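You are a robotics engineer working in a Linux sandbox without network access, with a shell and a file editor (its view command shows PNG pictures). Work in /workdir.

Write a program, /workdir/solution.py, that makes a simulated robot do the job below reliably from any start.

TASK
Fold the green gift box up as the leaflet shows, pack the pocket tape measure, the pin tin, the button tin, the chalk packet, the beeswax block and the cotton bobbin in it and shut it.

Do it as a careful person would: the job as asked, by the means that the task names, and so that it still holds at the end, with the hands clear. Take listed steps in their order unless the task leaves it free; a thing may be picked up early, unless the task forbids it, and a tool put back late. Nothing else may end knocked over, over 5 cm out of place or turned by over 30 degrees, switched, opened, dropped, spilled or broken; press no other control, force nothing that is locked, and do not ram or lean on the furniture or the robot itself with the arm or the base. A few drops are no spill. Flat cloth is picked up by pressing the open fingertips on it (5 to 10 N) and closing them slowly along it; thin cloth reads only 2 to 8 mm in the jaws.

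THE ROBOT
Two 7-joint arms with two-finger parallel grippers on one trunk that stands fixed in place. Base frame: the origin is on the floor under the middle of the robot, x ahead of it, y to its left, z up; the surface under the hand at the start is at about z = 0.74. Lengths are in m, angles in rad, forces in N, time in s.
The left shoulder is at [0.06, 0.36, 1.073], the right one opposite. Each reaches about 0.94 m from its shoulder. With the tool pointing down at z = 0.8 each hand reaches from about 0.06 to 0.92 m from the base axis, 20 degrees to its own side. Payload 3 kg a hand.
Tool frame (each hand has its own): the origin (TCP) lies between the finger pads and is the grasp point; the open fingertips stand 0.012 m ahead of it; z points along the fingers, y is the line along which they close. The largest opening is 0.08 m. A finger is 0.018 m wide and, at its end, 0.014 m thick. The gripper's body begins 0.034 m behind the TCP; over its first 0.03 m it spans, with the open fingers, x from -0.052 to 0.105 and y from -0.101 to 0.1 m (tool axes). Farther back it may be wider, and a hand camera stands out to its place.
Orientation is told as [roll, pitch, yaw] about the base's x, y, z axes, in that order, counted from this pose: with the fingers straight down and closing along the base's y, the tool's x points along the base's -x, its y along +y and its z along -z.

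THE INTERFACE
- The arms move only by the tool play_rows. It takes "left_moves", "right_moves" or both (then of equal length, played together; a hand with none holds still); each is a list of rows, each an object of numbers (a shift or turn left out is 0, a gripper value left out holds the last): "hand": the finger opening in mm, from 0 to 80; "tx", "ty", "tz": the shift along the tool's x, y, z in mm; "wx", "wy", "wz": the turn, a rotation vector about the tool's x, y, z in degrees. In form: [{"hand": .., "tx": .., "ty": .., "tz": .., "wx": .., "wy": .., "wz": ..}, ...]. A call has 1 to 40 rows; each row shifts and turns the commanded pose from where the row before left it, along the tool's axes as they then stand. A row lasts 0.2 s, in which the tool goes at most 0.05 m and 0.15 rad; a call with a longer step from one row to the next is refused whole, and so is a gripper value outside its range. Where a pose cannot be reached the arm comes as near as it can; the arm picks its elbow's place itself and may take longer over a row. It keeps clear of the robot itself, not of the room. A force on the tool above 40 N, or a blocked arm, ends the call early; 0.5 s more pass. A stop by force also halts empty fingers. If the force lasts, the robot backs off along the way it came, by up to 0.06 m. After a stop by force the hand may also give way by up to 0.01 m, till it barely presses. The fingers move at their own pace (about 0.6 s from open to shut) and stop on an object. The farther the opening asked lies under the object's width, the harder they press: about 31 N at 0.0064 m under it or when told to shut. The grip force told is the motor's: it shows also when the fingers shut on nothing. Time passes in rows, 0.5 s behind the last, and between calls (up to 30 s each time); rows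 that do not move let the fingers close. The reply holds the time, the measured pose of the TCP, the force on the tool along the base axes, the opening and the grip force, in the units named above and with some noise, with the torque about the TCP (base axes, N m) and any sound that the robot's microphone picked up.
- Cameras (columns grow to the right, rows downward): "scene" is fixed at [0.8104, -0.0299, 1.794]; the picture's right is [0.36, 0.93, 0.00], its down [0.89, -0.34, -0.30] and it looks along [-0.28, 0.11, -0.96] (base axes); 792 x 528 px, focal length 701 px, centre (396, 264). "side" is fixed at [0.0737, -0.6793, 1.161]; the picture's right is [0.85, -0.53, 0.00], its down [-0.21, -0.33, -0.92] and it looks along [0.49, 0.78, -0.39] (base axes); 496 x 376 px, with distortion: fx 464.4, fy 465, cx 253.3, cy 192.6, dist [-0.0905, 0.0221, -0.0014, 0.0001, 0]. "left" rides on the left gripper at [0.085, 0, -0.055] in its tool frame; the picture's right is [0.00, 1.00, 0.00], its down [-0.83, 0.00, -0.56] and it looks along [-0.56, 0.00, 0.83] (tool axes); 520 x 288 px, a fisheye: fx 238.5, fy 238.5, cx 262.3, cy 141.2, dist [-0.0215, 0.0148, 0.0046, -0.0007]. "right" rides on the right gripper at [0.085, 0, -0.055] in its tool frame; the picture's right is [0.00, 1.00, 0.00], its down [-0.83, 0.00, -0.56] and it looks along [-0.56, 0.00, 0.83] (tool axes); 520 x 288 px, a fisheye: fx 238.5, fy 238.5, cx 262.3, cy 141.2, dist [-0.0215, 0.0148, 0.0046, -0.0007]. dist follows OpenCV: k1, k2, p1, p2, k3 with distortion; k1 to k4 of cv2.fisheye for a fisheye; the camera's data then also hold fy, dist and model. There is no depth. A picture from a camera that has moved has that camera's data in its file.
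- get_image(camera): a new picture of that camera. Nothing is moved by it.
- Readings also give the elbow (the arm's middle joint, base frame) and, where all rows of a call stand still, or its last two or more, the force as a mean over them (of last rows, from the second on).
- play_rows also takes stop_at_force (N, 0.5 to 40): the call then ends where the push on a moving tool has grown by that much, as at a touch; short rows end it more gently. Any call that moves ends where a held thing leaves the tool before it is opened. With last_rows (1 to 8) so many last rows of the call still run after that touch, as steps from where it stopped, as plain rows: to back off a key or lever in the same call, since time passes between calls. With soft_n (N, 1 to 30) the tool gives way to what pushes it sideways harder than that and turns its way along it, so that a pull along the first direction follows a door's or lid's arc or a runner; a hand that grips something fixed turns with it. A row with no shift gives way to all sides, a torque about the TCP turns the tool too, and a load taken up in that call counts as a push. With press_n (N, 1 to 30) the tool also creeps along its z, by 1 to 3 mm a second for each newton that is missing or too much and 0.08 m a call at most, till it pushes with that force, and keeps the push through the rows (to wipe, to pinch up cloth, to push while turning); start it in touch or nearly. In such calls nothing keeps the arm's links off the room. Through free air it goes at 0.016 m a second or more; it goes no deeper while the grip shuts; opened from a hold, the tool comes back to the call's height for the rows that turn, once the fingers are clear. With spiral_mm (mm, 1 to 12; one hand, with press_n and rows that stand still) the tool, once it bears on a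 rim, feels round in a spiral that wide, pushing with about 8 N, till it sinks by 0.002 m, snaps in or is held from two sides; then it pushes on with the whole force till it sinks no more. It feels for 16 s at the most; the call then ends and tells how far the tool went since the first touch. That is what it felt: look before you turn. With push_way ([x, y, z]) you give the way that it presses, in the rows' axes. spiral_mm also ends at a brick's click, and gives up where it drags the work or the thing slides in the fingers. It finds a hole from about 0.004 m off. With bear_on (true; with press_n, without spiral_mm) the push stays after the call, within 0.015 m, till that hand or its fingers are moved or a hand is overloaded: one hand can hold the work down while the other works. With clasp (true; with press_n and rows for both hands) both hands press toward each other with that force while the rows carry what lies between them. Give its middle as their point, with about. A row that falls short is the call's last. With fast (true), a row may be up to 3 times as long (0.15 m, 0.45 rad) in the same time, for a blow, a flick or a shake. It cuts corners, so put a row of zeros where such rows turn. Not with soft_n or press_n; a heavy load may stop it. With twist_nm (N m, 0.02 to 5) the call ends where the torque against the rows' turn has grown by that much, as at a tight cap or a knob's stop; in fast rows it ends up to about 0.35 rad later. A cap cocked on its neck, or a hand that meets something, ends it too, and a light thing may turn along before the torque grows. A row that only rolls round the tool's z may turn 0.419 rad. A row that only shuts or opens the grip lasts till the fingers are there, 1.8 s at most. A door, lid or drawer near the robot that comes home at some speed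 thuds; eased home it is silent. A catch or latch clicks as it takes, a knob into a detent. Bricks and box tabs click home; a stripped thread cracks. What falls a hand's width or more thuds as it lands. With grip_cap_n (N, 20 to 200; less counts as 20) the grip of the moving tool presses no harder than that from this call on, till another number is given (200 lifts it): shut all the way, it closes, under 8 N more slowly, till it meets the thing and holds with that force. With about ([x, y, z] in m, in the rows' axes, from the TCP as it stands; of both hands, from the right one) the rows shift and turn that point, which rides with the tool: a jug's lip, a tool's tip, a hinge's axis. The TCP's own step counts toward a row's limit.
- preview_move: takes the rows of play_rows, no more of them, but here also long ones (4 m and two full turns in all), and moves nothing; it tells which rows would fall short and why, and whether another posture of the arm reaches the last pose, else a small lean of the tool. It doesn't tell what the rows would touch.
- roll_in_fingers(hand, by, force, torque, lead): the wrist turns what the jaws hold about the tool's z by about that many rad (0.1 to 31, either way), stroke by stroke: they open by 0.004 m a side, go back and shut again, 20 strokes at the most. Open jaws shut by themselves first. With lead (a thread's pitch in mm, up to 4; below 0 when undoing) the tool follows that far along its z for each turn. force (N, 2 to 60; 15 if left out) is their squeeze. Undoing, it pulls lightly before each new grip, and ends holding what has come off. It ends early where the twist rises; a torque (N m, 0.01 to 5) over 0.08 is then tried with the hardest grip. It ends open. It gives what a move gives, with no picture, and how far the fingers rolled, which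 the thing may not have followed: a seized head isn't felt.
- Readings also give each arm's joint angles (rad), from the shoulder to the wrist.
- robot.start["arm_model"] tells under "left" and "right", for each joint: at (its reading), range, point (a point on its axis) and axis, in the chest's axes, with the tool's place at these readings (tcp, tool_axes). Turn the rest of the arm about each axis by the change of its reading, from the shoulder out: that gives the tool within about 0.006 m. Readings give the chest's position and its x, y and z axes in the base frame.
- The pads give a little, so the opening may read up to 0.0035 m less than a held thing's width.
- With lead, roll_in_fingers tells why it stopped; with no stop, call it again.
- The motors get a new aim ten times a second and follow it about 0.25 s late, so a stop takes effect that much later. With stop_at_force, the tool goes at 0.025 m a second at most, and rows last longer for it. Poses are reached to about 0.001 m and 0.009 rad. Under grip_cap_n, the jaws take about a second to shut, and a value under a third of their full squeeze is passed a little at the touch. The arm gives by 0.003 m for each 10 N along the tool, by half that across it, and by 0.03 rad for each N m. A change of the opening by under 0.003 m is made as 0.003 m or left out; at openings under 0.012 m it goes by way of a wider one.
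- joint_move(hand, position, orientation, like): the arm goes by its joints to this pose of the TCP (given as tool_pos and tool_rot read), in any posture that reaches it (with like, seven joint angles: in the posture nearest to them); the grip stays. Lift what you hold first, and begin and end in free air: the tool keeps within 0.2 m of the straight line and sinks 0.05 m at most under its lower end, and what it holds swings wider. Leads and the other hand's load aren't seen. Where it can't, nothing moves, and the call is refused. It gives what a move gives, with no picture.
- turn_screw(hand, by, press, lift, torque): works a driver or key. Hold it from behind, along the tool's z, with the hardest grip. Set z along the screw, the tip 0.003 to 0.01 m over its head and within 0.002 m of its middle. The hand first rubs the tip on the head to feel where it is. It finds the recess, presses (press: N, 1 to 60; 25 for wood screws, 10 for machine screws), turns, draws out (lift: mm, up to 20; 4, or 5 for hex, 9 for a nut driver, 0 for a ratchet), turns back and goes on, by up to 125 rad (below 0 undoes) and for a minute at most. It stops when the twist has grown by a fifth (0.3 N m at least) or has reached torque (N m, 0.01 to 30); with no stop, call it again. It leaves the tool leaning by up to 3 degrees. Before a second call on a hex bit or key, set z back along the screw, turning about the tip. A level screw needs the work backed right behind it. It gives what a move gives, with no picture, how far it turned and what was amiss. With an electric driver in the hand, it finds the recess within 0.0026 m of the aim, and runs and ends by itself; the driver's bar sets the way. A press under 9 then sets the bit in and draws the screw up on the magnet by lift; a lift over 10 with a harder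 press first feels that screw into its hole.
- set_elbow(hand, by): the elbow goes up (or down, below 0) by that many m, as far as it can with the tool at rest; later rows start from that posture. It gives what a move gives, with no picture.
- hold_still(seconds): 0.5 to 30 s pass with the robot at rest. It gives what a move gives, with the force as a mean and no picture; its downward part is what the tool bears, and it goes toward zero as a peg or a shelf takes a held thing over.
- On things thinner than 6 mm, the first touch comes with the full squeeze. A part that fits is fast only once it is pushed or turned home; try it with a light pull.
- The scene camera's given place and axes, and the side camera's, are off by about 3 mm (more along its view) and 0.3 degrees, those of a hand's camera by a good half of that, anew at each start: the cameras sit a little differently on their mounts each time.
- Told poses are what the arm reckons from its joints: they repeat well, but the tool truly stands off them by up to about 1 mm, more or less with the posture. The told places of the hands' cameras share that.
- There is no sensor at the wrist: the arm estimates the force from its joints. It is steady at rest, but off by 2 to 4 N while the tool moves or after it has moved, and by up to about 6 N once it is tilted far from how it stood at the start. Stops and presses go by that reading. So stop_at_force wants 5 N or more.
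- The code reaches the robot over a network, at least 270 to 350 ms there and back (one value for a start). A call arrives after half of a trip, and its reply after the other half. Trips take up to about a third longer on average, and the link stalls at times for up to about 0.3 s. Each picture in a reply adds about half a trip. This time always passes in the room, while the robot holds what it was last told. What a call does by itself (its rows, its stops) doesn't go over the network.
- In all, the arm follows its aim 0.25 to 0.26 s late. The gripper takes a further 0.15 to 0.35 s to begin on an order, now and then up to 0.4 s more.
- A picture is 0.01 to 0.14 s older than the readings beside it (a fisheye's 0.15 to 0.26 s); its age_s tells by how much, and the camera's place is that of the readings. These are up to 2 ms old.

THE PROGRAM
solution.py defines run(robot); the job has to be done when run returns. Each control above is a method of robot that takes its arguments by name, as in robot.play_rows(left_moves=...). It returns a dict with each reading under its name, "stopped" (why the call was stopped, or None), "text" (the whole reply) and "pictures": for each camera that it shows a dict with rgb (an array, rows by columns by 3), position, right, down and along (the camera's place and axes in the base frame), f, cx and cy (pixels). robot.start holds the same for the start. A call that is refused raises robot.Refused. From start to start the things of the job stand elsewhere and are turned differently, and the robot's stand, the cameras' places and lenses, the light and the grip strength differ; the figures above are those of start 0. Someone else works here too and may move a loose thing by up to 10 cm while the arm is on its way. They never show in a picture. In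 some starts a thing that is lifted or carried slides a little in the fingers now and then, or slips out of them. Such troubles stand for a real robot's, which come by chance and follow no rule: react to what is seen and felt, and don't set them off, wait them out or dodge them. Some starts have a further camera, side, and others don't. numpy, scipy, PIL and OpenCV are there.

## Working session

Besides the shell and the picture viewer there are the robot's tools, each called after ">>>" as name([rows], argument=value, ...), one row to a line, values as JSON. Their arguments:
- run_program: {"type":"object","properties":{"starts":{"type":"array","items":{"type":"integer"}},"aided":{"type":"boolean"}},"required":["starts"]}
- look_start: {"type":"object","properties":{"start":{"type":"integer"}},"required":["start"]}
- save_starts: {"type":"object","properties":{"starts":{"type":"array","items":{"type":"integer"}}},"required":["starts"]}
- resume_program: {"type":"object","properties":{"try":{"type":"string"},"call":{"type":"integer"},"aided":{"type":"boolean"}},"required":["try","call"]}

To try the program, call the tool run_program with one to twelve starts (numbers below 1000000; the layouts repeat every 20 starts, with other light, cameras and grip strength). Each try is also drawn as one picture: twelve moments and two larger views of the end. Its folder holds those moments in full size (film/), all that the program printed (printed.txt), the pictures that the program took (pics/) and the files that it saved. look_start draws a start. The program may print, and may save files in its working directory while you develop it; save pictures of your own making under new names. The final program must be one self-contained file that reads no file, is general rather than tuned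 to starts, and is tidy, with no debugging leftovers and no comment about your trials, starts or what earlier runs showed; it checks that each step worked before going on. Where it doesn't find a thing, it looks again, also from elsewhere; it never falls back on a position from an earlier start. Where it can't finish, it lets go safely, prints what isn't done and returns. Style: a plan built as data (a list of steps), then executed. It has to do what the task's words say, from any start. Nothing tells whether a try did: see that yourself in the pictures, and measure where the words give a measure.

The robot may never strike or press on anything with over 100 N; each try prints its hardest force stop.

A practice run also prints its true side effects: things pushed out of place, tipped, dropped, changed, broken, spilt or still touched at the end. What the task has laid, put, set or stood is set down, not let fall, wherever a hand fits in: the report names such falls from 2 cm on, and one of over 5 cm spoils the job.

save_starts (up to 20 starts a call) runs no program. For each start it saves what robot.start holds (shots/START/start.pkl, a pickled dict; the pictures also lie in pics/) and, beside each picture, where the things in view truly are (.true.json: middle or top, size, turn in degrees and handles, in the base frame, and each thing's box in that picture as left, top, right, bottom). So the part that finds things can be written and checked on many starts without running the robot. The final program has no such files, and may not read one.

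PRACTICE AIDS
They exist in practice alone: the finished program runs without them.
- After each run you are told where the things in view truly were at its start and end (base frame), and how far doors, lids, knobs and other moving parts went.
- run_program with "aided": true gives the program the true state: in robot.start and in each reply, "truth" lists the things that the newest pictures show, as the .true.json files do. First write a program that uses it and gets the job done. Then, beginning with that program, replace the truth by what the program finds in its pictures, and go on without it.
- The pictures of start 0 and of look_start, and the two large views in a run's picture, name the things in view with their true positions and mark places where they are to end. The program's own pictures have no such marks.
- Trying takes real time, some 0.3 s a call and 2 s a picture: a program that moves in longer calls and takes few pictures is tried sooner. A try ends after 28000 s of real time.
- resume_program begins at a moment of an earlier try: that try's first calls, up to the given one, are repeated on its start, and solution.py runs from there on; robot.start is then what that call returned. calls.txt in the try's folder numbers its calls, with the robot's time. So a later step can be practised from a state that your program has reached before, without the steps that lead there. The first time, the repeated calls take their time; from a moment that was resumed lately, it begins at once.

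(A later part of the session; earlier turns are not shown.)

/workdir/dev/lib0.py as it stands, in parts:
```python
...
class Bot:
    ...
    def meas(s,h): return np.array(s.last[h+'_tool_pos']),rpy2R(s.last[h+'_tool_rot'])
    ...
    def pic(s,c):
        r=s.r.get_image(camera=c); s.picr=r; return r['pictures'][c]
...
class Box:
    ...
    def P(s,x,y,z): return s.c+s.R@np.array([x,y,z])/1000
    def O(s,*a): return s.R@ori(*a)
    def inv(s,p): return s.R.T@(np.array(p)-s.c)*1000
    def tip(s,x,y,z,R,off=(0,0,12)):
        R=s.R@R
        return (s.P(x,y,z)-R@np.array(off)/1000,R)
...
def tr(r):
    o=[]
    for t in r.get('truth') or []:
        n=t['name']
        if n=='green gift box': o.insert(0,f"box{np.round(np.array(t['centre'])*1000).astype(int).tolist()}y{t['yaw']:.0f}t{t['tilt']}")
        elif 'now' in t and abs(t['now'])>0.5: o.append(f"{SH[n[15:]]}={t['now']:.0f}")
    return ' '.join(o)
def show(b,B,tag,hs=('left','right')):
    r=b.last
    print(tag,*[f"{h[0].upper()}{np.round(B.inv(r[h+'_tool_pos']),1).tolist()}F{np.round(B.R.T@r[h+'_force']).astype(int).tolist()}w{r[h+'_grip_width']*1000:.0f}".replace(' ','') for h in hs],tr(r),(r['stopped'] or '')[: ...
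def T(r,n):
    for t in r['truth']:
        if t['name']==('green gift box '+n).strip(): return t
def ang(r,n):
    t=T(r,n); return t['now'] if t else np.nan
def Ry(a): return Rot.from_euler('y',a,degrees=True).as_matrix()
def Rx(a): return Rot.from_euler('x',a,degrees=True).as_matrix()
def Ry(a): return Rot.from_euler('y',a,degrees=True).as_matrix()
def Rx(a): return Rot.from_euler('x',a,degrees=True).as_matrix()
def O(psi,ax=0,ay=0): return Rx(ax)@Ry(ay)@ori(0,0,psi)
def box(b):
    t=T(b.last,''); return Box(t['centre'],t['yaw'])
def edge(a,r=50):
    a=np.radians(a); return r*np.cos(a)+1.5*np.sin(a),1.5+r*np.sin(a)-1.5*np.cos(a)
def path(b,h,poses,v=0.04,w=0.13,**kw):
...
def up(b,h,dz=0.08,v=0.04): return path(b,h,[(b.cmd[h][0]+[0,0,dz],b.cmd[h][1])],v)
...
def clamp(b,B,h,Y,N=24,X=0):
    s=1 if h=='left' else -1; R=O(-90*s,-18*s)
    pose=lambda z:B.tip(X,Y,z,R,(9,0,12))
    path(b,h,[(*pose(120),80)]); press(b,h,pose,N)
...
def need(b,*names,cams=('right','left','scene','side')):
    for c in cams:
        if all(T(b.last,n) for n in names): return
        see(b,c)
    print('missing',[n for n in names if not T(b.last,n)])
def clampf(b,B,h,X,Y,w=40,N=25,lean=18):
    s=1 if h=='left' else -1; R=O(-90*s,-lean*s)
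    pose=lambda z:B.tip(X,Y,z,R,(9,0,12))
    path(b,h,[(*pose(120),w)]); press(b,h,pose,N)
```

>>> run_program(starts=[11,19], aided=true)

```text
start 11: the program ran to its end; ended at 25 s after 12 calls; force stops 0; side effects: gift box is still touched; picture: runs/030_start11/film.png
truly, at the start (base frame, m): green gift box middle [0.501, 0.095, 0.741], turned 2.0 degrees; pocket tape measure middle [0.587, -0.342, 0.749], turned -22.0 degrees; green gift box inside top [0.501, 0.097, 0.743], turned 2.0 degrees; pin tin middle [0.53, -0.19, 0.748], turned 149.0 degrees; button tin middle [0.464, -0.265, 0.749], turned -102.0 degrees; chalk packet middle [0.452, -0.161, 0.748], turned 87.0 degrees; beeswax block middle [0.666, -0.098, 0.749], turned 93.0 degrees; cotton bobbin middle [0.708, -0.276, 0.749], turned 39.0 degrees; green gift box right back ear middle [0.614, 0.205, 0.741], turned to 0.0 degrees (shut 90.0, open 0.0); green gift box right side middle [0.618, 0.099, 0.741], turned to 0.0 degrees (shut 90.0, open 0.0); green gift box back wall middle [0.497, 0.202, 0.741], turned to -0.0 degrees (shut 90.0, open 0.0); green gift box right lid wing middle [0.6, 0.31, 0.741], turned to 0.0 degrees (shut 90.0, open 0.0); green gift box right front ear middle [0.621, -0.008, 0.741], turned to -0.0 degrees (shut 90.0, open 0.0); green gift box lid middle [0.494, 0.304, 0.741], turned to 0.0 degrees (shut 90.0, open 0.0); green gift box front wall middle [0.504, -0.011, 0.741], turned to -0.0 degrees (shut 90.0, open 0.0); green gift box wall top middle [0.505, -0.04, 0.741], turned to -0.0 degrees (shut 90.0, open 0.0)
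truly, at the end (base frame, m): green gift box middle [0.504, 0.095, 0.741], turned 2.0 degrees; pocket tape measure middle [0.587, -0.342, 0.749], turned -22.0 degrees; green gift box inside top [0.504, 0.097, 0.743], turned 2.0 degrees; pin tin middle [0.53, -0.19, 0.748], turned 149.0 degrees; button tin middle [0.464, -0.265, 0.749], turned -102.0 degrees; chalk packet middle [0.452, -0.161, 0.748], turned 87.0 degrees; beeswax block middle [0.666, -0.098, 0.749], turned 93.0 degrees; cotton bobbin middle [0.708, -0.276, 0.749], turned 39.0 degrees; green gift box left side middle [0.387, 0.09, 0.742], turned to 0.8 degrees (shut 90.0, open 0.0); green gift box back wall middle [0.5, 0.202, 0.741], turned to 0.0 degrees (shut 90.0, open 0.0); green gift box left front ear middle [0.392, -0.017, 0.742], turned to 0.0 degrees (shut 90.0, open 0.0); green gift box right back ear middle [0.616, 0.206, 0.742], turned to 0.0 degrees (shut 90.0, open 0.0); green gift box right side middle [0.62, 0.1, 0.742], turned to 0.0 degrees (shut 90.0, open 0.0); green gift box lid middle [0.496, 0.303, 0.742], turned to -0.0 degrees (shut 90.0, open 0.0); green gift box right lid wing middle [0.602, 0.31, 0.742], turned to 0.0 degrees (shut 90.0, open 0.0); green gift box left back ear middle [0.383, 0.197, 0.742], turned to 0.0 degrees (shut 90.0, open 0.0)
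truly, parts that move: green gift box right back ear turns from 90 (shut) to 0 (open) degrees: 0 at the start, 0 to 0 on the way, 0 at the end; green gift box right side turns from 90 (shut) to 0 (open) degrees: 0 at the start, 0 to 0 on the way, 0 at the end; green gift box back wall turns from 90 (shut) to 0 (open) degrees: -0 at the start, -0 to -0 on the way, 0 at the end; green gift box right lid wing turns from 90 (shut) to 0 (open) degrees: 0 at the start, 0 to 0 on the way, 0 at the end; green gift box right front ear turns from 90 (shut) to 0 (open) degrees: -0 at the start, -0 to -0 on the way, -0 at the end; green gift box lid turns from 90 (shut) to 0 (open) degrees: 0 at the start, 0 to 0 on the way, -0 at the end; green gift box front wall turns from 90 (shut) to 0 (open) degrees: -0 at the start, -0 to -0 on the way, -0 at the end; green gift box wall top turns from 90 (shut) to 0 (open) degrees: -0 at the start, -0 to -0 on the way, -0 at the end
4.5 [ a-0 z1 F8,9] [9 a3 z8 F3,-0] [25 a1 z22 F2,1] box[504, 95, 741]y2t0 LS=1

start 19: the program ran to its end; ended at 51 s after 22 calls; force stops 0; side effects: gift box is still touched; picture: runs/030_start19/film.png
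truly, at the start (base frame, m): green gift box middle [0.464, 0.167, 0.741], turned 8.0 degrees; pocket tape measure middle [0.726, -0.172, 0.749], turned 46.0 degrees; green gift box inside top [0.463, 0.169, 0.743], turned 8.0 degrees; pin tin middle [0.515, -0.174, 0.748], turned 45.0 degrees; button tin middle [0.433, -0.128, 0.749], turned -39.0 degrees; chalk packet middle [0.51, -0.272, 0.748], turned 18.0 degrees; beeswax block middle [0.638, -0.265, 0.749], turned 69.0 degrees; cotton bobbin middle [0.624, -0.06, 0.749], turned 124.0 degrees; green gift box right side middle [0.579, 0.183, 0.741], turned to 0.0 degrees (shut 90.0, open 0.0); green gift box right back ear middle [0.564, 0.288, 0.741], turned to 0.0 degrees (shut 90.0, open 0.0); green gift box right front ear middle [0.594, 0.076, 0.741], turned to -0.0 degrees (shut 90.0, open 0.0); green gift box back wall middle [0.449, 0.273, 0.741], turned to -0.0 degrees (shut 90.0, open 0.0); green gift box front wall middle [0.478, 0.061, 0.741], turned to -0.0 degrees (shut 90.0, open 0.0); green gift box wall top middle [0.482, 0.033, 0.741], turned to -0.0 degrees (shut 90.0, open 0.0); green gift box inner wall middle [0.486, 0.006, 0.741], turned to -0.0 degrees (shut 90.0, open 0.0); green gift box left side middle [0.348, 0.151, 0.741], turned to -0.0 degrees (shut 90.0, open 0.0)
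truly, at the end (base frame, m): green gift box middle [0.467, 0.167, 0.741], turned 9.0 degrees; pocket tape measure middle [0.726, -0.172, 0.749], turned 46.0 degrees; green gift box inside top [0.467, 0.169, 0.743], turned 9.0 degrees; pin tin middle [0.515, -0.174, 0.748], turned 45.0 degrees; button tin middle [0.433, -0.128, 0.749], turned -39.0 degrees; chalk packet middle [0.51, -0.272, 0.748], turned 18.0 degrees; beeswax block middle [0.638, -0.265, 0.749], turned 69.0 degrees; cotton bobbin middle [0.624, -0.06, 0.749], turned 124.0 degrees; green gift box left front ear middle [0.374, 0.05, 0.766], turned to -38.5 degrees (shut 90.0, open 0.0); green gift box back wall middle [0.451, 0.273, 0.741], turned to 0.0 degrees (shut 90.0, open 0.0); green gift box left side middle [0.376, 0.153, 0.767], turned to 88.0 degrees (shut 90.0, open 0.0); green gift box right back ear middle [0.566, 0.29, 0.742], turned to 1.3 degrees (shut 90.0, open 0.0); green gift box right side middle [0.583, 0.185, 0.742], turned to 0.0 degrees (shut 90.0, open 0.0); green gift box lid middle [0.435, 0.373, 0.742], turned to -0.0 degrees (shut 90.0, open 0.0); green gift box left back ear middle [0.343, 0.249, 0.766], turned to -38.5 degrees (shut 90.0, open 0.0); green gift box right lid wing middle [0.54, 0.392, 0.742], turned to 0.0 degrees (shut 90.0, open 0.0)
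truly, parts that move: green gift box right side turns from 90 (shut) to 0 (open) degrees: 0 at the start, 0 to 0 on the way, 0 at the end; green gift box right back ear turns from 90 (shut) to 0 (open) degrees: 0 at the start, 0 to 3.6 on the way, 1.3 at the end; green gift box right front ear turns from 90 (shut) to 0 (open) degrees: -0 at the start, -0 to -0 on the way, -0 at the end; green gift box back wall turns from 90 (shut) to 0 (open) degrees: -0 at the start, -0 to 3.8 on the way, 0 at the end; green gift box front wall turns from 90 (shut) to 0 (open) degrees: -0 at the start, -0 to -0 on the way, -0 at the end; green gift box wall top turns from 90 (shut) to 0 (open) degrees: -0 at the start, -0 to -0 on the way, -0 at the end; green gift box inner wall turns from 90 (shut) to 0 (open) degrees: -0 at the start, -0 to -0 on the way, -0 at the end; green gift box left side turns from 90 (shut) to 0 (open) degrees: -0 at the start, -0 to 161.1 on the way, 88 at the end
4.5 [ a-0 z1 F7,3] [9 a6 z8 F3,-3] [25 a12 z21 F7,-5] [45 a28 z35 F7,-4] [65 a52 z43 F6,0] [90 a82 z46 F4,2] REST40.3 [135 a123 z45 F-6,14] REST48.1 [160 a144 z28 F7,14] [175 a154 z21 F4,20] [182 a161 z17 F4,22] REST88.0 box[467, 167, 741]y9t0 LFE
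```

```bash
cd /workdir; cat > dev/e21.py <<'E'
def trial(b,kind,F,lean,top=14,Y=-55):
    h='right'; nm='left side'; B=box(b)
    R0,W,off,ro={'back':(O(90),0,(14,0),0),'pad':(O(90),80,(-40,0),2.4),'side':(O(0),0,(9,0),0),'corner':(O(65),0,None,0),'corner0':(O(20),0,None,0)}[kind]
    if off is None:
        c=[np.array([i*9,j*14,12]) for i in(-1,1) for j in(-1,1)]; off=max(c,key=lambda v:(R0@v)[0])
    else: off=R0.T@np.array([*off,0])+[0,0,12]
    z0=0.6 if kind=='pad' else 0
    def pose(x,z,ln): return B.tip(-141.5+x,Y,z+z0,Ry(-ro)@Rx(ln)@R0,off)
    path(b,h,[(*pose(-8,30,0),W),pose(-4,4,0)]); f0=B.R.T@b.last[h+'_force']
    def st():
        p,R=b.meas(h); return B.inv(p+R@off/1000)+[141.5,0,-z0],B.R.T@b.last[h+'_force']-f0
    def log():
        p,f=st(); return f"[z{p[2]:.1f} e{ang(b.last,nm)*50/57.3:.1f} F{-f[0]:.0f},{f[2]:.0f}]"
    x=4.
    path(b,h,[pose(-3,-0.5,0),pose(x,-0.5,0),pose(x,1,0)],v=0.0015)
    for k in range(3):
        d=(F+st()[1][0])/2
        if d<0.5: break
        x+=min(d,3); path(b,h,[pose(x,1,0)],v=0.001)
    o=[log()]
    at=lambda z:pose(x+z*z/100,z,np.interp(z,[1,7],[0,lean]))
    cur=1; H=50*np.sin(np.radians(top))+1.5
    for z in (5,9,H):
        path(b,h,[at(k) for k in np.linspace(cur,z,int((z-cur))+1)[1:]]); cur=z; o.append(log())
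    b.last=b.r.hold_still(seconds=3); o.append(log())
    path(b,h,[pose(-6,cur,lean),pose(-8,30,0)],v=0.005)
    print(kind,F,lean,f'x{x:.1f}',*o)
def run(robot):
    b=Bot(robot); B=box(b)
    path(b,'right',[(B.P(-150,-150,200),O(90))])
    clampf(b,B,'left',45,52,w=60); path(b,'right',[(B.P(-150,-55,60),O(90))]); need(b,'','left side')
    for k,l in (('back',0),('back',18),('pad',0),('pad',18),('corner',0),('side',0),('corner0',0)):
        for F in (6,10): trial(b,k,F,l)
    show(b,B,'end',[])
E
cat dev/lib0.py dev/e21.py > solution.py
```

```text
(no output)
```

>>> run_program(starts=[11], aided=true)

```text
start 11: the program ran to its end; ended at 241 s after 115 calls; force stops 0; side effects: gift box is still touched; picture: runs/031_start11/film.png
truly, at the start (base frame, m): green gift box middle [0.501, 0.095, 0.741], turned 2.0 degrees; pocket tape measure middle [0.587, -0.342, 0.749], turned -22.0 degrees; green gift box inside top [0.501, 0.097, 0.743], turned 2.0 degrees; pin tin middle [0.53, -0.19, 0.748], turned 149.0 degrees; button tin middle [0.464, -0.265, 0.749], turned -102.0 degrees; chalk packet middle [0.452, -0.161, 0.748], turned 87.0 degrees; beeswax block middle [0.666, -0.098, 0.749], turned 93.0 degrees; cotton bobbin middle [0.708, -0.276, 0.749], turned 39.0 degrees; green gift box right back ear middle [0.614, 0.205, 0.741], turned to 0.0 degrees (shut 90.0, open 0.0); green gift box right side middle [0.618, 0.099, 0.741], turned to 0.0 degrees (shut 90.0, open 0.0); green gift box back wall middle [0.497, 0.202, 0.741], turned to -0.0 degrees (shut 90.0, open 0.0); green gift box right lid wing middle [0.6, 0.31, 0.741], turned to 0.0 degrees (shut 90.0, open 0.0); green gift box right front ear middle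 [0.621, -0.008, 0.741], turned to -0.0 degrees (shut 90.0, open 0.0); green gift box lid middle [0.494, 0.304, 0.741], turned to 0.0 degrees (shut 90.0, open 0.0); green gift box front wall middle [0.504, -0.011, 0.741], turned to -0.0 degrees (shut 90.0, open 0.0); green gift box wall top middle [0.505, -0.04, 0.741], turned to -0.0 degrees (shut 90.0, open 0.0)
truly, at the end (base frame, m): green gift box middle [0.513, 0.095, 0.741], turned 8.0 degrees; pocket tape measure middle [0.587, -0.342, 0.749], turned -22.0 degrees; green gift box inside top [0.513, 0.096, 0.743], turned 8.0 degrees; pin tin middle [0.53, -0.19, 0.748], turned 149.0 degrees; button tin middle [0.464, -0.265, 0.749], turned -102.0 degrees; chalk packet middle [0.452, -0.161, 0.748], turned 87.0 degrees; beeswax block middle [0.666, -0.098, 0.749], turned 93.0 degrees; cotton bobbin middle [0.708, -0.276, 0.749], turned 39.0 degrees; green gift box left side middle [0.397, 0.078, 0.742], turned to 0.0 degrees (shut 90.0, open 0.0); green gift box back wall middle [0.497, 0.2, 0.741], turned to 0.0 degrees (shut 90.0, open 0.0); green gift box right side middle [0.628, 0.111, 0.742], turned to 0.0 degrees (shut 90.0, open 0.0); green gift box left front ear middle [0.413, -0.029, 0.742], turned to 0.0 degrees (shut 90.0, open 0.0); green gift box right back ear middle [0.613, 0.217, 0.742], turned to 0.0 degrees (shut 90.0, open 0.0); green gift box front wall middle [0.528, -0.011, 0.742], turned to 0.0 degrees (shut 90.0, open 0.0); green gift box left back ear middle [0.382, 0.183, 0.742], turned to 0.0 degrees (shut 90.0, open 0.0); green gift box right front ear middle [0.644, 0.005, 0.742], turned to 0.0 degrees (shut 90.0, open 0.0)
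truly, parts that move: green gift box right back ear turns from 90 (shut) to 0 (open) degrees: 0 at the start, 0 to 0 on the way, 0 at the end; green gift box right side turns from 90 (shut) to 0 (open) degrees: 0 at the start, 0 to 0 on the way, 0 at the end; green gift box back wall turns from 90 (shut) to 0 (open) degrees: -0 at the start, -0 to -0 on the way, 0 at the end; green gift box right lid wing turns from 90 (shut) to 0 (open) degrees: 0 at the start, 0 to 0 on the way, 0 at the end; green gift box right front ear turns from 90 (shut) to 0 (open) degrees: -0 at the start, -0 to -0 on the way, 0 at the end; green gift box lid turns from 90 (shut) to 0 (open) degrees: 0 at the start, 0 to 0 on the way, -0 at the end; green gift box front wall turns from 90 (shut) to 0 (open) degrees: -0 at the start, -0 to -0 on the way, 0 at the end; green gift box wall top turns from 90 (shut) to 0 (open) degrees: -0 at the start, -0 to -0 on the way, -0 at the end
back 6 0 x4.0 [z0.6 e0.0 F5,2] [z2.9 e2.6 F2,-0] [z6.4 e6.1 F1,-2] [z12.6 e-0.0 F-0,-1] [z12.7 e-0.0 F-0,-1]
back 10 0 x5.8 [z0.4 e0.0 F11,2] [z2.6 e2.2 F7,-0] [z6.0 e5.6 F6,0] [z10.9 e10.5 F7,-4] [z10.9 e10.5 F7,-4]
back 6 18 x4.0 [z0.4 e0.0 F5,2] [z3.2 e3.5 F6,-0] [z6.6 e6.3 F3,-1] [z10.9 e10.5 F5,-4] [z10.9 e10.5 F5,-3]
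back 10 18 x6.9 [z0.5 e0.0 F10,1] [z4.0 e3.3 F7,-2] [z7.5 e6.5 F8,-1] [z11.6 e10.5 F6,-4] [z11.7 e10.5 F6,-4]
pad 6 0 x4.0 [z0.3 e-0.0 F8,1] [z3.2 e3.0 F7,-2] [z7.1 e7.0 F6,-2] [z10.7 e10.5 F6,-2] [z10.8 e10.5 F5,-2]
pad 10 0 x5.9 [z0.2 e0.0 F11,4] [z3.0 e2.8 F6,0] [z6.4 e6.4 F7,-3] [z10.5 e10.3 F8,-2] [z10.6 e10.3 F8,-2]
pad 6 18 x4.0 [z0.1 e0.0 F10,3] [z3.2 e1.5 F7,-1] [z6.2 e3.8 F9,-3] [z10.5 e7.9 F10,-3] [z10.5 e7.9 F10,-4]
pad 10 18 x5.3 [z0.4 e-0.0 F12,4] [z3.2 e2.1 F7,-1] [z6.6 e4.5 F6,-2] [z11.3 e9.1 F9,-3] [z11.4 e9.1 F8,-2]
corner 6 0 x4.0 [z0.5 e-0.0 F6,1] [z3.4 e3.0 F5,-1] [z7.2 e6.8 F5,-1] [z10.8 e10.6 F4,-3] [z10.9 e10.6 F4,-3]
corner 10 0 x7.3 [z0.3 e0.0 F10,1] [z2.9 e2.7 F7,-3] [z6.2 e5.9 F8,-2] [z10.8 e10.6 F10,-4] [z10.8 e10.6 F10,-3]
side 6 0 x4.0 [z0.2 e0.0 F9,2] [z2.9 e2.7 F9,-1] [z6.8 e5.0 F9,-1] [z13.5 e0.5 F-1,-2] [z13.4 e0.5 F-1,-2]
side 10 0 x4.0 [z0.2 e0.5 F10,2] [z2.8 e3.0 F7,-1] [z8.8 e0.6 F-0,1] [z13.2 e0.6 F-1,-2] [z13.2 e0.6 F-1,-2]
corner0 6 0 x4.0 [z0.4 e0.7 F6,-0] [z3.7 e3.9 F5,0] [z7.6 e7.9 F3,-1] [z11.8 e12.2 F4,-2] [z11.8 e12.2 F3,-2]
corner0 10 0 x6.5 [z0.4 e0.0 F12,1] [z3.0 e2.5 F11,-1] [z7.5 e7.2 F7,-2] [z11.5 e11.4 F9,-2] [z11.6 e11.4 F8,-2]
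end box[513, 95, 741]y8t0
```

```bash
cd /workdir; cat > dev/f1.py <<'E'
def rv(axis,deg): return Rot.from_rotvec(np.array(axis,float)*np.radians(deg)).as_matrix()
UP=np.array([0,0,1.])
def hand_R(cam):
    cam=np.array(cam,float); return np.column_stack([cam,np.cross(-UP,cam),-UP])
def flap(b,h,nm,hinge,out,L,top,lean=15,F=10,logs=(16,35,60,90,120),B=None):
    B=B or box(b); out=np.array([*out,0.]); ey=np.array([0,1. if h=='left' else -1,0]); W=80
    R0=hand_R(ey); sg=np.sign(R0[:,1]@out); off=np.array([9,sg*W/2,12])
    R=rv(UP,3*np.cross(out,ey)[2])@rv(np.cross(UP,out),2.6)@rv(np.cross(UP,ey),lean)@R0
    H=np.array([*hinge,0.])
    pose=lambda x,z:B.tip(*(H+out*x+UP*(z+0.6)),R,off)
    path(b,h,[(*pose(L+8,95),W),pose(L+5,5)]); need(b,'',nm,cams=(h,'scene')); f0=B.R.T@b.last[h+'_force']
    def st():
        p,Q=b.meas(h); return B.inv(p+Q@off/1000),B.R.T@b.last[h+'_force']-f0
    def log(t=''):
        p,f=st(); c=T(b.last,'')
        return f"[{t} a{ang(b.last,nm):.0f} z{p[2]:.0f} F{f@out:.0f},{f[2]:.0f} b{c['centre'][2]*1000-741:.0f},{c['yaw']:.0f}]"
    pre=4.; path(b,h,[pose(L+3,-0.5),pose(L-pre,-0.5),pose(L-pre,1)],v=0.0015)
    for k in range(3):
        d=(F-st()[1]@out)/2
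        if d<0.5: break
        pre+=min(d,3); path(b,h,[pose(L-pre,1)],v=0.001)
    o=[f'{pre:.1f}',log()]
    def at(a,away=0):
        if a>90: return pose(*edge(a,L-8))
        x,z=edge(a,L); return pose(x-np.interp(a,[0,12,35,65],[pre,pre+1.5,pre+1,0])+away,z+np.interp(a,[40,80],[1,-8]))
    cur=0
    for t in (*logs,top):
        path(b,h,[at(a) for a in np.linspace(cur,t,int((t-cur)/(1.5 if t<17 else 3 if t<61 else 6))+2)[1:]]); cur=t; o.append(log(t))
        if b.last['stopped']: break
    o.append(tr(b.last)); p=at(62,8)
    path(b,h,[at(a) for a in np.arange(cur,65,-12)]+[p,(p[0]+[0,0,0.06],p[1])]); print(nm,*o,'REST',tr(b.last))
def ear(b,h,sx,sy,top=150,s=72,r=40,B=None):
    B=B or box(b); ey=np.array([0,sy,0.]); R=rv(np.cross(UP,ey),12)@hand_R(ey); z=25
    nm=('left','right')[sx>0]+(' front',' back')[sy>0]+' ear'
    def at(a,r=r): return B.tip(sx*(91.5+35/np.tan(np.radians(s))-r*np.sin(np.radians(a))),sy*(78.4+r*np.cos(np.radians(a))),z,R)
    p=at(-42); path(b,h,[(p[0]+[0,0,0.06],p[1],0),p]); need(b,'',nm,cams=(h,'scene')); o=[]; cur=-42
    for t in (30,75,top-25):
        path(b,h,[at(a) for a in np.linspace(cur,t,int((t-cur)/10)+2)[1:]]); cur=t; o.append(f"[{t} {tr(b.last)[24:]} F{np.round(b.last[h+'_force']).tolist()}]")
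    p=at(35); path(b,h,[at(a) for a in np.arange(cur,40,-15)]+[p,(p[0]+[0,0,0.06],p[1])]); print(nm,*o,'REST',tr(b.last))
E
cat > dev/e22.py <<'E'
def run(robot):
    b=Bot(robot); B=box(b)
    path(b,'right',[(B.P(-100,-150,200),O(90))])
    clamp(b,B,'left',152,N=26)
    flap(b,'right','right side',(91.5,15),(1,0),50,140)
    flap(b,'right','left side',(-91.5,15),(-1,0),50,148)
    ear(b,'right',-1,-1); ear(b,'right',1,-1,top=160)
    path(b,'right',[(box(b).P(0,-250,200),O(0))]); b.pic('side')
E
cat dev/lib0.py dev/f1.py dev/e22.py > solution.py
```

```text
(no output)
```

>>> run_program(starts=[11], aided=true)

```text
start 11: the program ran to its end; ended at 88 s after 38 calls; force stops 0; side effects: gift box lid is still touched; picture: runs/032_start11/film.png
truly, at the start (base frame, m): green gift box middle [0.501, 0.095, 0.741], turned 2.0 degrees; pocket tape measure middle [0.587, -0.342, 0.749], turned -22.0 degrees; green gift box inside top [0.501, 0.097, 0.743], turned 2.0 degrees; pin tin middle [0.53, -0.19, 0.748], turned 149.0 degrees; button tin middle [0.464, -0.265, 0.749], turned -102.0 degrees; chalk packet middle [0.452, -0.161, 0.748], turned 87.0 degrees; beeswax block middle [0.666, -0.098, 0.749], turned 93.0 degrees; cotton bobbin middle [0.708, -0.276, 0.749], turned 39.0 degrees; green gift box right back ear middle [0.614, 0.205, 0.741], turned to 0.0 degrees (shut 90.0, open 0.0); green gift box right side middle [0.618, 0.099, 0.741], turned to 0.0 degrees (shut 90.0, open 0.0); green gift box back wall middle [0.497, 0.202, 0.741], turned to -0.0 degrees (shut 90.0, open 0.0); green gift box right lid wing middle [0.6, 0.31, 0.741], turned to 0.0 degrees (shut 90.0, open 0.0); green gift box right front ear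 middle [0.621, -0.008, 0.741], turned to -0.0 degrees (shut 90.0, open 0.0); green gift box lid middle [0.494, 0.304, 0.741], turned to 0.0 degrees (shut 90.0, open 0.0); green gift box front wall middle [0.504, -0.011, 0.741], turned to -0.0 degrees (shut 90.0, open 0.0); green gift box wall top middle [0.505, -0.04, 0.741], turned to -0.0 degrees (shut 90.0, open 0.0)
truly, at the end (base frame, m): green gift box middle [0.51, 0.096, 0.742], turned 4.0 degrees; pocket tape measure middle [0.587, -0.342, 0.749], turned -22.0 degrees; green gift box inside top [0.51, 0.098, 0.743], turned 4.0 degrees; pin tin middle [0.53, -0.19, 0.748], turned 149.0 degrees; button tin middle [0.464, -0.265, 0.749], turned -102.0 degrees; chalk packet middle [0.452, -0.161, 0.748], turned 87.0 degrees; beeswax block middle [0.666, -0.098, 0.749], turned 93.0 degrees; cotton bobbin middle [0.708, -0.276, 0.749], turned 39.0 degrees; green gift box back wall middle [0.503, 0.203, 0.741], turned to -0.0 degrees (shut 90.0, open 0.0); green gift box lid middle [0.497, 0.304, 0.741], turned to 0.0 degrees (shut 90.0, open 0.0); green gift box left back ear middle [0.387, 0.195, 0.744], turned to 1.2 degrees (shut 90.0, open 0.0); green gift box right back ear middle [0.62, 0.209, 0.745], turned to 1.2 degrees (shut 90.0, open 0.0); green gift box left lid wing middle [0.391, 0.301, 0.742], turned to 0.1 degrees (shut 90.0, open 0.0); green gift box right lid wing middle [0.603, 0.314, 0.742], turned to 0.1 degrees (shut 90.0, open 0.0); green gift box lid flap middle [0.491, 0.401, 0.742], turned to 0.0 degrees (shut 90.0, open 0.0); green gift box left side middle [0.394, 0.089, 0.744], turned to 5.5 degrees (shut 90.0, open 0.0)
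truly, parts that move: green gift box right back ear turns from 90 (shut) to 0 (open) degrees: 0 at the start, 0 to 1.7 on the way, 1.2 at the end; green gift box right side turns from 90 (shut) to 0 (open) degrees: 0 at the start, 0 to 6.8 on the way, 5.9 at the end; green gift box back wall turns from 90 (shut) to 0 (open) degrees: -0 at the start, -0.2 to 1.6 on the way, -0 at the end; green gift box right lid wing turns from 90 (shut) to 0 (open) degrees: 0 at the start, 0 to 0.1 on the way, 0.1 at the end; green gift box right front ear turns from 90 (shut) to 0 (open) degrees: -0 at the start, -0.3 to -0 on the way, -0.3 at the end; green gift box lid turns from 90 (shut) to 0 (open) degrees: 0 at the start, 0 to 7.7 on the way, 0 at the end; green gift box front wall turns from 90 (shut) to 0 (open) degrees: -0 at the start, -0 to 0.1 on the way, 0.1 at the end; green gift box wall top turns from 90 (shut) to 0 (open) degrees: -0 at the start, -0 to -0 on the way, 0 at the end
right side 4.0 [ a1 z2 F11,-1 b1,2] [16 a7 z16 F14,-1 b11,1] [35 a6 z29 F3,-0 b1,1] [60 a6 z41 F4,-1 b1,1] [90 a6 z44 F1,-3 b1,1] [120 a6 z39 F1,-2 b1,1] [140 a6 z30 F2,-0 b1,1] box[497, 94, 742]y1t0 RS=6 LBE=1 REST box[497, 94, 742]y1t0 RS=6 LBE=1
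left side 8.5 [ a0 z1 F10,2 b1,2] [16 a4 z13 F10,-2 b10,2] [35 a11 z28 F13,0 b20,3] [60 a6 z41 F2,-0 b1,4] [90 a6 z44 F0,-3 b1,4] [120 a6 z39 F-0,1 b1,4] [148 a6 z25 F1,-0 b1,4] box[510, 96, 742]y4t0 LS=6 LBE=1 RBE=1 REST box[510, 96, 742]y4t0 LS=6 LBE=1 RBE=1
left front ear [30 E=1 RBE=1 F[-1.0, 1.0, -1.0]] [75 =6 LBE=1 F[-0.0, 2.0, -1.0]] [125 =6 LBE=1 RBE=1 F[-1.0, -0.0, -2.0]] REST box[510, 96, 742]y4t0 LBE=1 RBE=1
right front ear [30 E=1 RS=6 F[2.0, -0.0, 1.0]] [75 =6 LBE=1 F[-0.0, -0.0, -0.0]] [135 =6 LBE=1 RBE=1 F[-1.0, 1.0, -1.0]] REST box[510, 96, 742]y4t0 LBE=1 RBE=1
```

```bash
cd /workdir; python - <<'E'
s=open('dev/f1.py').read()
i=s.index("def flap"); j=s.index("def ear")
s=s[:i]+'''def flap(b,h,nm,hinge,out,L,a0,top,lean=15,F=9,logs=(16,35,60,90,120),B=None):
    B=B or box(b); out=np.array([*out,0.]); ey=np.array([0,1. if h=='left' else -1,0]); W=80
    R0=hand_R(ey); sg=np.sign(R0[:,1]@out); off=np.array([9,sg*W/2,12])
    R=rv(UP,3*np.cross(out,ey)[2])@rv(np.cross(UP,out),2.6)@rv(np.cross(UP,ey),lean)@R0
    H=np.array([*hinge,0.])
    pose=lambda x,z:B.tip(*(H+out*x+UP*(z+0.6)),R,off)
    path(b,h,[(*pose(L+8,80),W),pose(L+5,5)]); need(b,'',nm,cams=(h,'scene')); f0=B.R.T@b.last[h+'_force']
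    def st():
        p,Q=b.meas(h); return B.inv(p+Q@off/1000),B.R.T@b.last[h+'_force']-f0
    def log(t=''):
        p,f=st(); c=T(b.last,'')
        return f"[{t} a{ang(b.last,nm):.0f} z{p[2]:.0f} F{f@out:.0f},{f[2]:.0f} b{c['centre'][2]*1000-741:.0f},{c['yaw']:.0f}]"
    pre=4.; o=[]
    if a0==0:
        path(b,h,[pose(L+3,-0.5),pose(L-pre,-0.5),pose(L-pre,1)],v=0.0015)
        for k in range(3):
            d=(F-st()[1]@out)/2
            if d<0.5: break
            pre+=min(d,3); path(b,h,[pose(L-pre,1)],v=0.001)
        o=[f'{pre:.1f}',log()]
    def at(a,away=0):
        if a>90: return pose(*edge(a,L-8))
        x,z=edge(a,L)
        if a0: return pose(x+away,z-10)
        return pose(x-np.interp(a,[0,12,30,60],[pre,pre+1.5,pre,0])+away,z+np.interp(a,[40,80],[1,-8]))
    cur=a0
    if a0: path(b,h,[at(a0,6)],v=0.01)
    for t in (*[l for l in logs if a0<l<top],top):
        path(b,h,[at(a) for a in np.linspace(cur,t,int((t-cur)/(1.5 if t<17 else 3 if t<63 else 6))+2)[1:]]); cur=t; o.append(log(t))
        if b.last['stopped']: break
    k=0.6*top-20; p=at(k,14); o.append(tr(b.last)[24:])
    path(b,h,[at(a) for a in np.arange(cur,k,-12)]+[p,(p[0]+[0,0,0.06],p[1])]); print(nm,*o,'REST',tr(b.last))
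'''+s[j:]
open('dev/f1.py','w').write(s)
E
cat > dev/e22.py <<'E'
def unclamp(b,h): up(b,h,0.012,0.004); up(b,h,0.08)
def run(robot):
    b=Bot(robot); B=box(b)
    path(b,'right',[(B.P(-100,-150,200),O(90))])
    clampf(b,B,'left',0,50,w=80,N=26)
    flap(b,'right','right side',(91.5,-55),(1,0),50,0,62)
    flap(b,'right','left side',(-91.5,-55),(-1,0),50,0,62)
    unclamp(b,'left'); clamp(b,box(b),'left',152,N=24)
    flap(b,'right','left side',(-91.5,0),(-1,0),50,22,150)
    flap(b,'right','right side',(91.5,0),(1,0),50,22,143)
    ear(b,'right',1,-1,top=160); ear(b,'right',-1,-1)
    path(b,'right',[(box(b).P(0,-250,200),O(0))]); b.pic('side')
E
cat dev/lib0.py dev/f1.py dev/e22.py > solution.py
```

```text
(no output)
```

>>> run_program(starts=[11], aided=true)

```text
start 11: the program ran to its end; ended at 135 s after 57 calls; force stops 0; side effects: gift box lid is still touched; picture: runs/033_start11/film.png
truly, at the start (base frame, m): green gift box middle [0.501, 0.095, 0.741], turned 2.0 degrees; pocket tape measure middle [0.587, -0.342, 0.749], turned -22.0 degrees; green gift box inside top [0.501, 0.097, 0.743], turned 2.0 degrees; pin tin middle [0.53, -0.19, 0.748], turned 149.0 degrees; button tin middle [0.464, -0.265, 0.749], turned -102.0 degrees; chalk packet middle [0.452, -0.161, 0.748], turned 87.0 degrees; beeswax block middle [0.666, -0.098, 0.749], turned 93.0 degrees; cotton bobbin middle [0.708, -0.276, 0.749], turned 39.0 degrees; green gift box right back ear middle [0.614, 0.205, 0.741], turned to 0.0 degrees (shut 90.0, open 0.0); green gift box right side middle [0.618, 0.099, 0.741], turned to 0.0 degrees (shut 90.0, open 0.0); green gift box back wall middle [0.497, 0.202, 0.741], turned to -0.0 degrees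 (shut 90.0, open 0.0); green gift box right lid wing middle [0.6, 0.31, 0.741], turned to 0.0 degrees (shut 90.0, open 0.0); green gift box right front ear middle [0.621, -0.008, 0.741], turned to -0.0 degrees (shut 90.0, open 0.0); green gift box lid middle [0.494, 0.304, 0.741], turned to 0.0 degrees (shut 90.0, open 0.0); green gift box front wall middle [0.504, -0.011, 0.741], turned to -0.0 degrees (shut 90.0, open 0.0); green gift box wall top middle [0.505, -0.04, 0.741], turned to -0.0 degrees (shut 90.0, open 0.0)
truly, at the end (base frame, m): green gift box middle [0.502, 0.095, 0.742], turned 1.0 degrees; pocket tape measure middle [0.587, -0.342, 0.749], turned -22.0 degrees; green gift box inside top [0.502, 0.097, 0.743], turned 1.0 degrees; pin tin middle [0.53, -0.19, 0.748], turned 149.0 degrees; button tin middle [0.464, -0.265, 0.749], turned -102.0 degrees; chalk packet middle [0.452, -0.161, 0.748], turned 87.0 degrees; beeswax block middle [0.666, -0.098, 0.749], turned 93.0 degrees; cotton bobbin middle [0.708, -0.276, 0.749], turned 39.0 degrees; green gift box back wall middle [0.499, 0.202, 0.741], turned to -0.0 degrees (shut 90.0, open 0.0); green gift box lid middle [0.497, 0.303, 0.741], turned to 0.0 degrees (shut 90.0, open 0.0); green gift box right back ear middle [0.616, 0.204, 0.742], turned to -0.0 degrees (shut 90.0, open 0.0); green gift box right lid wing middle [0.603, 0.309, 0.742], turned to 0.1 degrees (shut 90.0, open 0.0); green gift box left back ear middle [0.383, 0.198, 0.742], turned to 0.0 degrees (shut 90.0, open 0.0); green gift box left lid wing middle [0.39, 0.304, 0.742], turned to 0.1 degrees (shut 90.0, open 0.0); green gift box lid flap middle [0.494, 0.4, 0.741], turned to 0.0 degrees (shut 90.0, open 0.0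); green gift box right side middle [0.619, 0.098, 0.742], turned to 0.1 degrees (shut 90.0, open 0.0)
truly, parts that move: green gift box right back ear turns from 90 (shut) to 0 (open) degrees: 0 at the start, 0 to 0 on the way, -0 at the end; green gift box right side turns from 90 (shut) to 0 (open) degrees: 0 at the start, 0 to 1.7 on the way, 0.1 at the end; green gift box back wall turns from 90 (shut) to 0 (open) degrees: -0 at the start, -0 to -0 on the way, -0 at the end; green gift box right lid wing turns from 90 (shut) to 0 (open) degrees: 0 at the start, 0 to 0.1 on the way, 0.1 at the end; green gift box right front ear turns from 90 (shut) to 0 (open) degrees: -0 at the start, -0 to -0 on the way, -0 at the end; green gift box lid turns from 90 (shut) to 0 (open) degrees: 0 at the start, 0 to 0 on the way, 0 at the end; green gift box front wall turns from 90 (shut) to 0 (open) degrees: -0 at the start, -0 to -0 on the way, -0 at the end; green gift box wall top turns from 90 (shut) to 0 (open) degrees: -0 at the start, -0 to -0 on the way, -0 at the end
right side 4.0 [ a2 z2 F11,-0 b0,2] [16 a0 z16 F2,-1 b0,1] [35 a0 z31 F1,1 b0,1] [60 a0 z41 F2,0 b0,1] [62 a0 z41 F3,0 b0,1]  REST box[501, 95, 741]y1t0
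!! ['right hand out of reach, approached as far as the arm can: row 5 (row 5: the arm would meet the other arm; short by 0.035 m and 0.017 rad)']
!! ['right hand out of reach, approached as far as the arm can: row 6 (row 6: the arm would meet the other arm; short by 0.025 m and 0.0 rad)']
left side 13.0 [ a0 z79 F-0,0 b0,1] [16 a0 z91 F1,1 b0,1] [35 a0 z91 F1,1 b0,1] [60 a0 z91 F1,2 b0,1] [62 a0 z92 F1,1 b0,1]  REST box[502, 95, 741]y1t0
left side [35 a0 z19 F1,-0 b1,1] [60 a0 z34 F2,-2 b1,1] [90 a0 z42 F2,-2 b1,1] [120 a0 z39 F0,-1 b1,1] [150 a0 z24 F2,-1 b1,1]  REST box[502, 95, 742]y1t0
right side [35 a0 z20 F-0,-3 b1,1] [60 a0 z34 F2,1 b1,1] [90 a0 z42 F1,-0 b1,1] [120 a0 z39 F2,2 b1,1] [143 a0 z28 F1,0 b1,1]  REST box[502, 95, 742]y1t0
right front ear [30  F[1.0, 0.0, -1.0]] [75  F[-1.0, -1.0, 0.0]] [135  F[-1.0, -0.0, 1.0]] REST box[502, 95, 742]y1t0
left front ear [30  F[-1.0, 1.0, -2.0]] [75  F[0.0, 0.0, -2.0]] [125  F[-0.0, -0.0, -1.0]] REST box[502, 95, 742]y1t0
```

```bash
cd /workdir; python - <<'E'
s=open('dev/f1.py').read()
i=s.index("def flap"); j=s.index("def ear")
s=s[:i]+'''def flap(b,h,nm,hinge,out,L,a0,top,lean=18,F=9,logs=(16,35,60,90,120),B=None):
    B=B or box(b); out=np.array([*out,0.]); ey=np.array([0,1. if h=='left' else -1,0])
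    R0=hand_R(ey); sg=np.sign(R0[:,1]@out); off=np.array([0,-sg*14,12])
    H=np.array([*hinge,0.])
    pose=lambda x,z,ln:B.tip(*(H+out*x+UP*z),rv(np.cross(UP,ey),ln)@R0,off)
    l0=lean if a0 else 0
    p=pose(L+8,75,lean); p0=b.cmd[h]; d=B.R@ey*0.06
    path(b,h,[(p0[0]+d,p0[1],0),(p[0]+d,p[1]),p,pose(L+5,8 if a0 else 5,l0)]); need(b,'',nm,cams=(h,'scene')); f0=B.R.T@b.last[h+'_force']
    def st():
        p,Q=b.meas(h); return B.inv(p+Q@off/1000),B.R.T@b.last[h+'_force']-f0
    def log(t=''):
        p,f=st(); c=T(b.last,'')
        return f"[{t} a{ang(b.last,nm):.0f} z{p[2]:.0f} F{f@out:.0f},{f[2]:.0f} b{c['centre'][2]*1000-741:.0f},{c['yaw']:.0f}]"
    pre=4.; o=[]
    if a0==0:
        path(b,h,[pose(L+3,-0.7,0),pose(L-pre,-0.7,0),pose(L-pre,0.7,0)],v=0.0015)
        for k in range(3):
            d=(F-st()[1]@out)/2
            if d<0.5: break
            pre+=min(d,3); path(b,h,[pose(L-pre,0.7,0)],v=0.001)
        o=[f'{pre:.1f}',log()]
    def at(a,away=0):
        if a>90:
            x,z=edge(a,L-8); return pose(x,z+9*np.sin(np.radians(lean)),lean)
        x,z=edge(a,L)
        if a0: return pose(x+away,z-7,lean)
        return pose(x-np.interp(a,[0,12,30,60],[pre,pre+1.5,pre,0])+away,z+np.interp(a,[40,80],[0.7,-6]),np.interp(a,[1,9],[0,lean]))
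    cur=a0
    if a0: path(b,h,[at(a0,6)],v=0.01)
    for t in (*[l for l in logs if a0<l<top-5],top):
        path(b,h,[at(a) for a in np.linspace(cur,t,int((t-cur)/(1.2 if t<17 else 3 if t<63 else 6))+2)[1:]]); cur=t; o.append(log(t))
        if b.last['stopped'] or ang(b.last,nm)<t*0.3: print(nm,*o); raise SystemExit
    k=0.6*top-20; p=at(k,14); o.append(tr(b.last)[24:])
    path(b,h,[at(a) for a in np.arange(cur,k,-12)]+[p,(p[0]+[0,0,0.06],p[1])]); print(nm,*o,'REST',tr(b.last))
'''+s[j:]
open('dev/f1.py','w').write(s)
E
cat dev/lib0.py dev/f1.py dev/e22.py > solution.py
```

```text
(no output)
```

>>> run_program(starts=[11], aided=true)

```text
start 11: the program ran to its end; ended at 48 s after 18 calls; force stops 0; side effects: gift box is still touched; picture: runs/034_start11/film.png
truly, at the start (base frame, m): green gift box middle [0.501, 0.095, 0.741], turned 2.0 degrees; pocket tape measure middle [0.587, -0.342, 0.749], turned -22.0 degrees; green gift box inside top [0.501, 0.097, 0.743], turned 2.0 degrees; pin tin middle [0.53, -0.19, 0.748], turned 149.0 degrees; button tin middle [0.464, -0.265, 0.749], turned -102.0 degrees; chalk packet middle [0.452, -0.161, 0.748], turned 87.0 degrees; beeswax block middle [0.666, -0.098, 0.749], turned 93.0 degrees; cotton bobbin middle [0.708, -0.276, 0.749], turned 39.0 degrees; green gift box right back ear middle [0.614, 0.205, 0.741], turned to 0.0 degrees (shut 90.0, open 0.0); green gift box right side middle [0.618, 0.099, 0.741], turned to 0.0 degrees (shut 90.0, open 0.0); green gift box back wall middle [0.497, 0.202, 0.741], turned to -0.0 degrees (shut 90.0, open 0.0); green gift box right lid wing middle [0.6, 0.31, 0.741], turned to 0.0 degrees (shut 90.0, open 0.0); green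 gift box right front ear middle [0.621, -0.008, 0.741], turned to -0.0 degrees (shut 90.0, open 0.0); green gift box lid middle [0.494, 0.304, 0.741], turned to 0.0 degrees (shut 90.0, open 0.0); green gift box front wall middle [0.504, -0.011, 0.741], turned to -0.0 degrees (shut 90.0, open 0.0); green gift box wall top middle [0.505, -0.04, 0.741], turned to -0.0 degrees (shut 90.0, open 0.0)
truly, at the end (base frame, m): green gift box middle [0.504, 0.095, 0.741], turned 2.0 degrees; pocket tape measure middle [0.587, -0.342, 0.749], turned -22.0 degrees; green gift box inside top [0.504, 0.097, 0.743], turned 2.0 degrees; pin tin middle [0.53, -0.19, 0.748], turned 149.0 degrees; button tin middle [0.464, -0.265, 0.749], turned -102.0 degrees; chalk packet middle [0.452, -0.161, 0.748], turned 87.0 degrees; beeswax block middle [0.666, -0.098, 0.749], turned 93.0 degrees; cotton bobbin middle [0.708, -0.276, 0.749], turned 39.0 degrees; green gift box back wall middle [0.5, 0.202, 0.741], turned to 0.0 degrees (shut 90.0, open 0.0); green gift box left front ear middle [0.392, -0.017, 0.742], turned to -0.0 degrees (shut 90.0, open 0.0); green gift box left side middle [0.387, 0.091, 0.742], turned to 1.7 degrees (shut 90.0, open 0.0); green gift box right side middle [0.618, 0.1, 0.752], turned to 25.0 degrees (shut 90.0, open 0.0); green gift box right back ear middle [0.614, 0.206, 0.752], turned to 0.0 degrees (shut 90.0, open 0.0); green gift box left back ear middle [0.383, 0.197, 0.742], turned to 0.0 degrees (shut 90.0, open 0.0); green gift box front wall middle [0.508, -0.011, 0.742], turned to -0.0 degrees (shut 90.0, open 0.0); green gift box lid middle [0.496, 0.303, 0.741], turned to -0.0 degrees (shut 90.0, open 0.0)
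truly, parts that move: green gift box right back ear turns from 90 (shut) to 0 (open) degrees: 0 at the start, 0 to 0 on the way, 0 at the end; green gift box right side turns from 90 (shut) to 0 (open) degrees: 0 at the start, 0 to 54.6 on the way, 25 at the end; green gift box back wall turns from 90 (shut) to 0 (open) degrees: -0 at the start, -0 to -0 on the way, 0 at the end; green gift box right lid wing turns from 90 (shut) to 0 (open) degrees: 0 at the start, 0 to 0 on the way, 0 at the end; green gift box right front ear turns from 90 (shut) to 0 (open) degrees: -0 at the start, -0 to -0 on the way, -0 at the end; green gift box lid turns from 90 (shut) to 0 (open) degrees: 0 at the start, 0 to 0 on the way, -0 at the end; green gift box front wall turns from 90 (shut) to 0 (open) degrees: -0 at the start, -0 to -0 on the way, -0 at the end; green gift box wall top turns from 90 (shut) to 0 (open) degrees: -0 at the start, -0 to -0 on the way, 0 at the end
right side 5.1 [ a0 z0 F9,-1 b0,2] [16 a14 z13 F9,-4 b0,1] [35 a33 z27 F7,-4 b0,1] [62 a55 z41 F5,-1 b0,1] =55 REST box[500, 95, 741]y1t0 RS=25
left side 5.7 [ a0 z0 F9,5 b0,2] [16 a15 z13 F6,-3 b0,2] [35 a2 z30 F1,-0 b0,2]
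```

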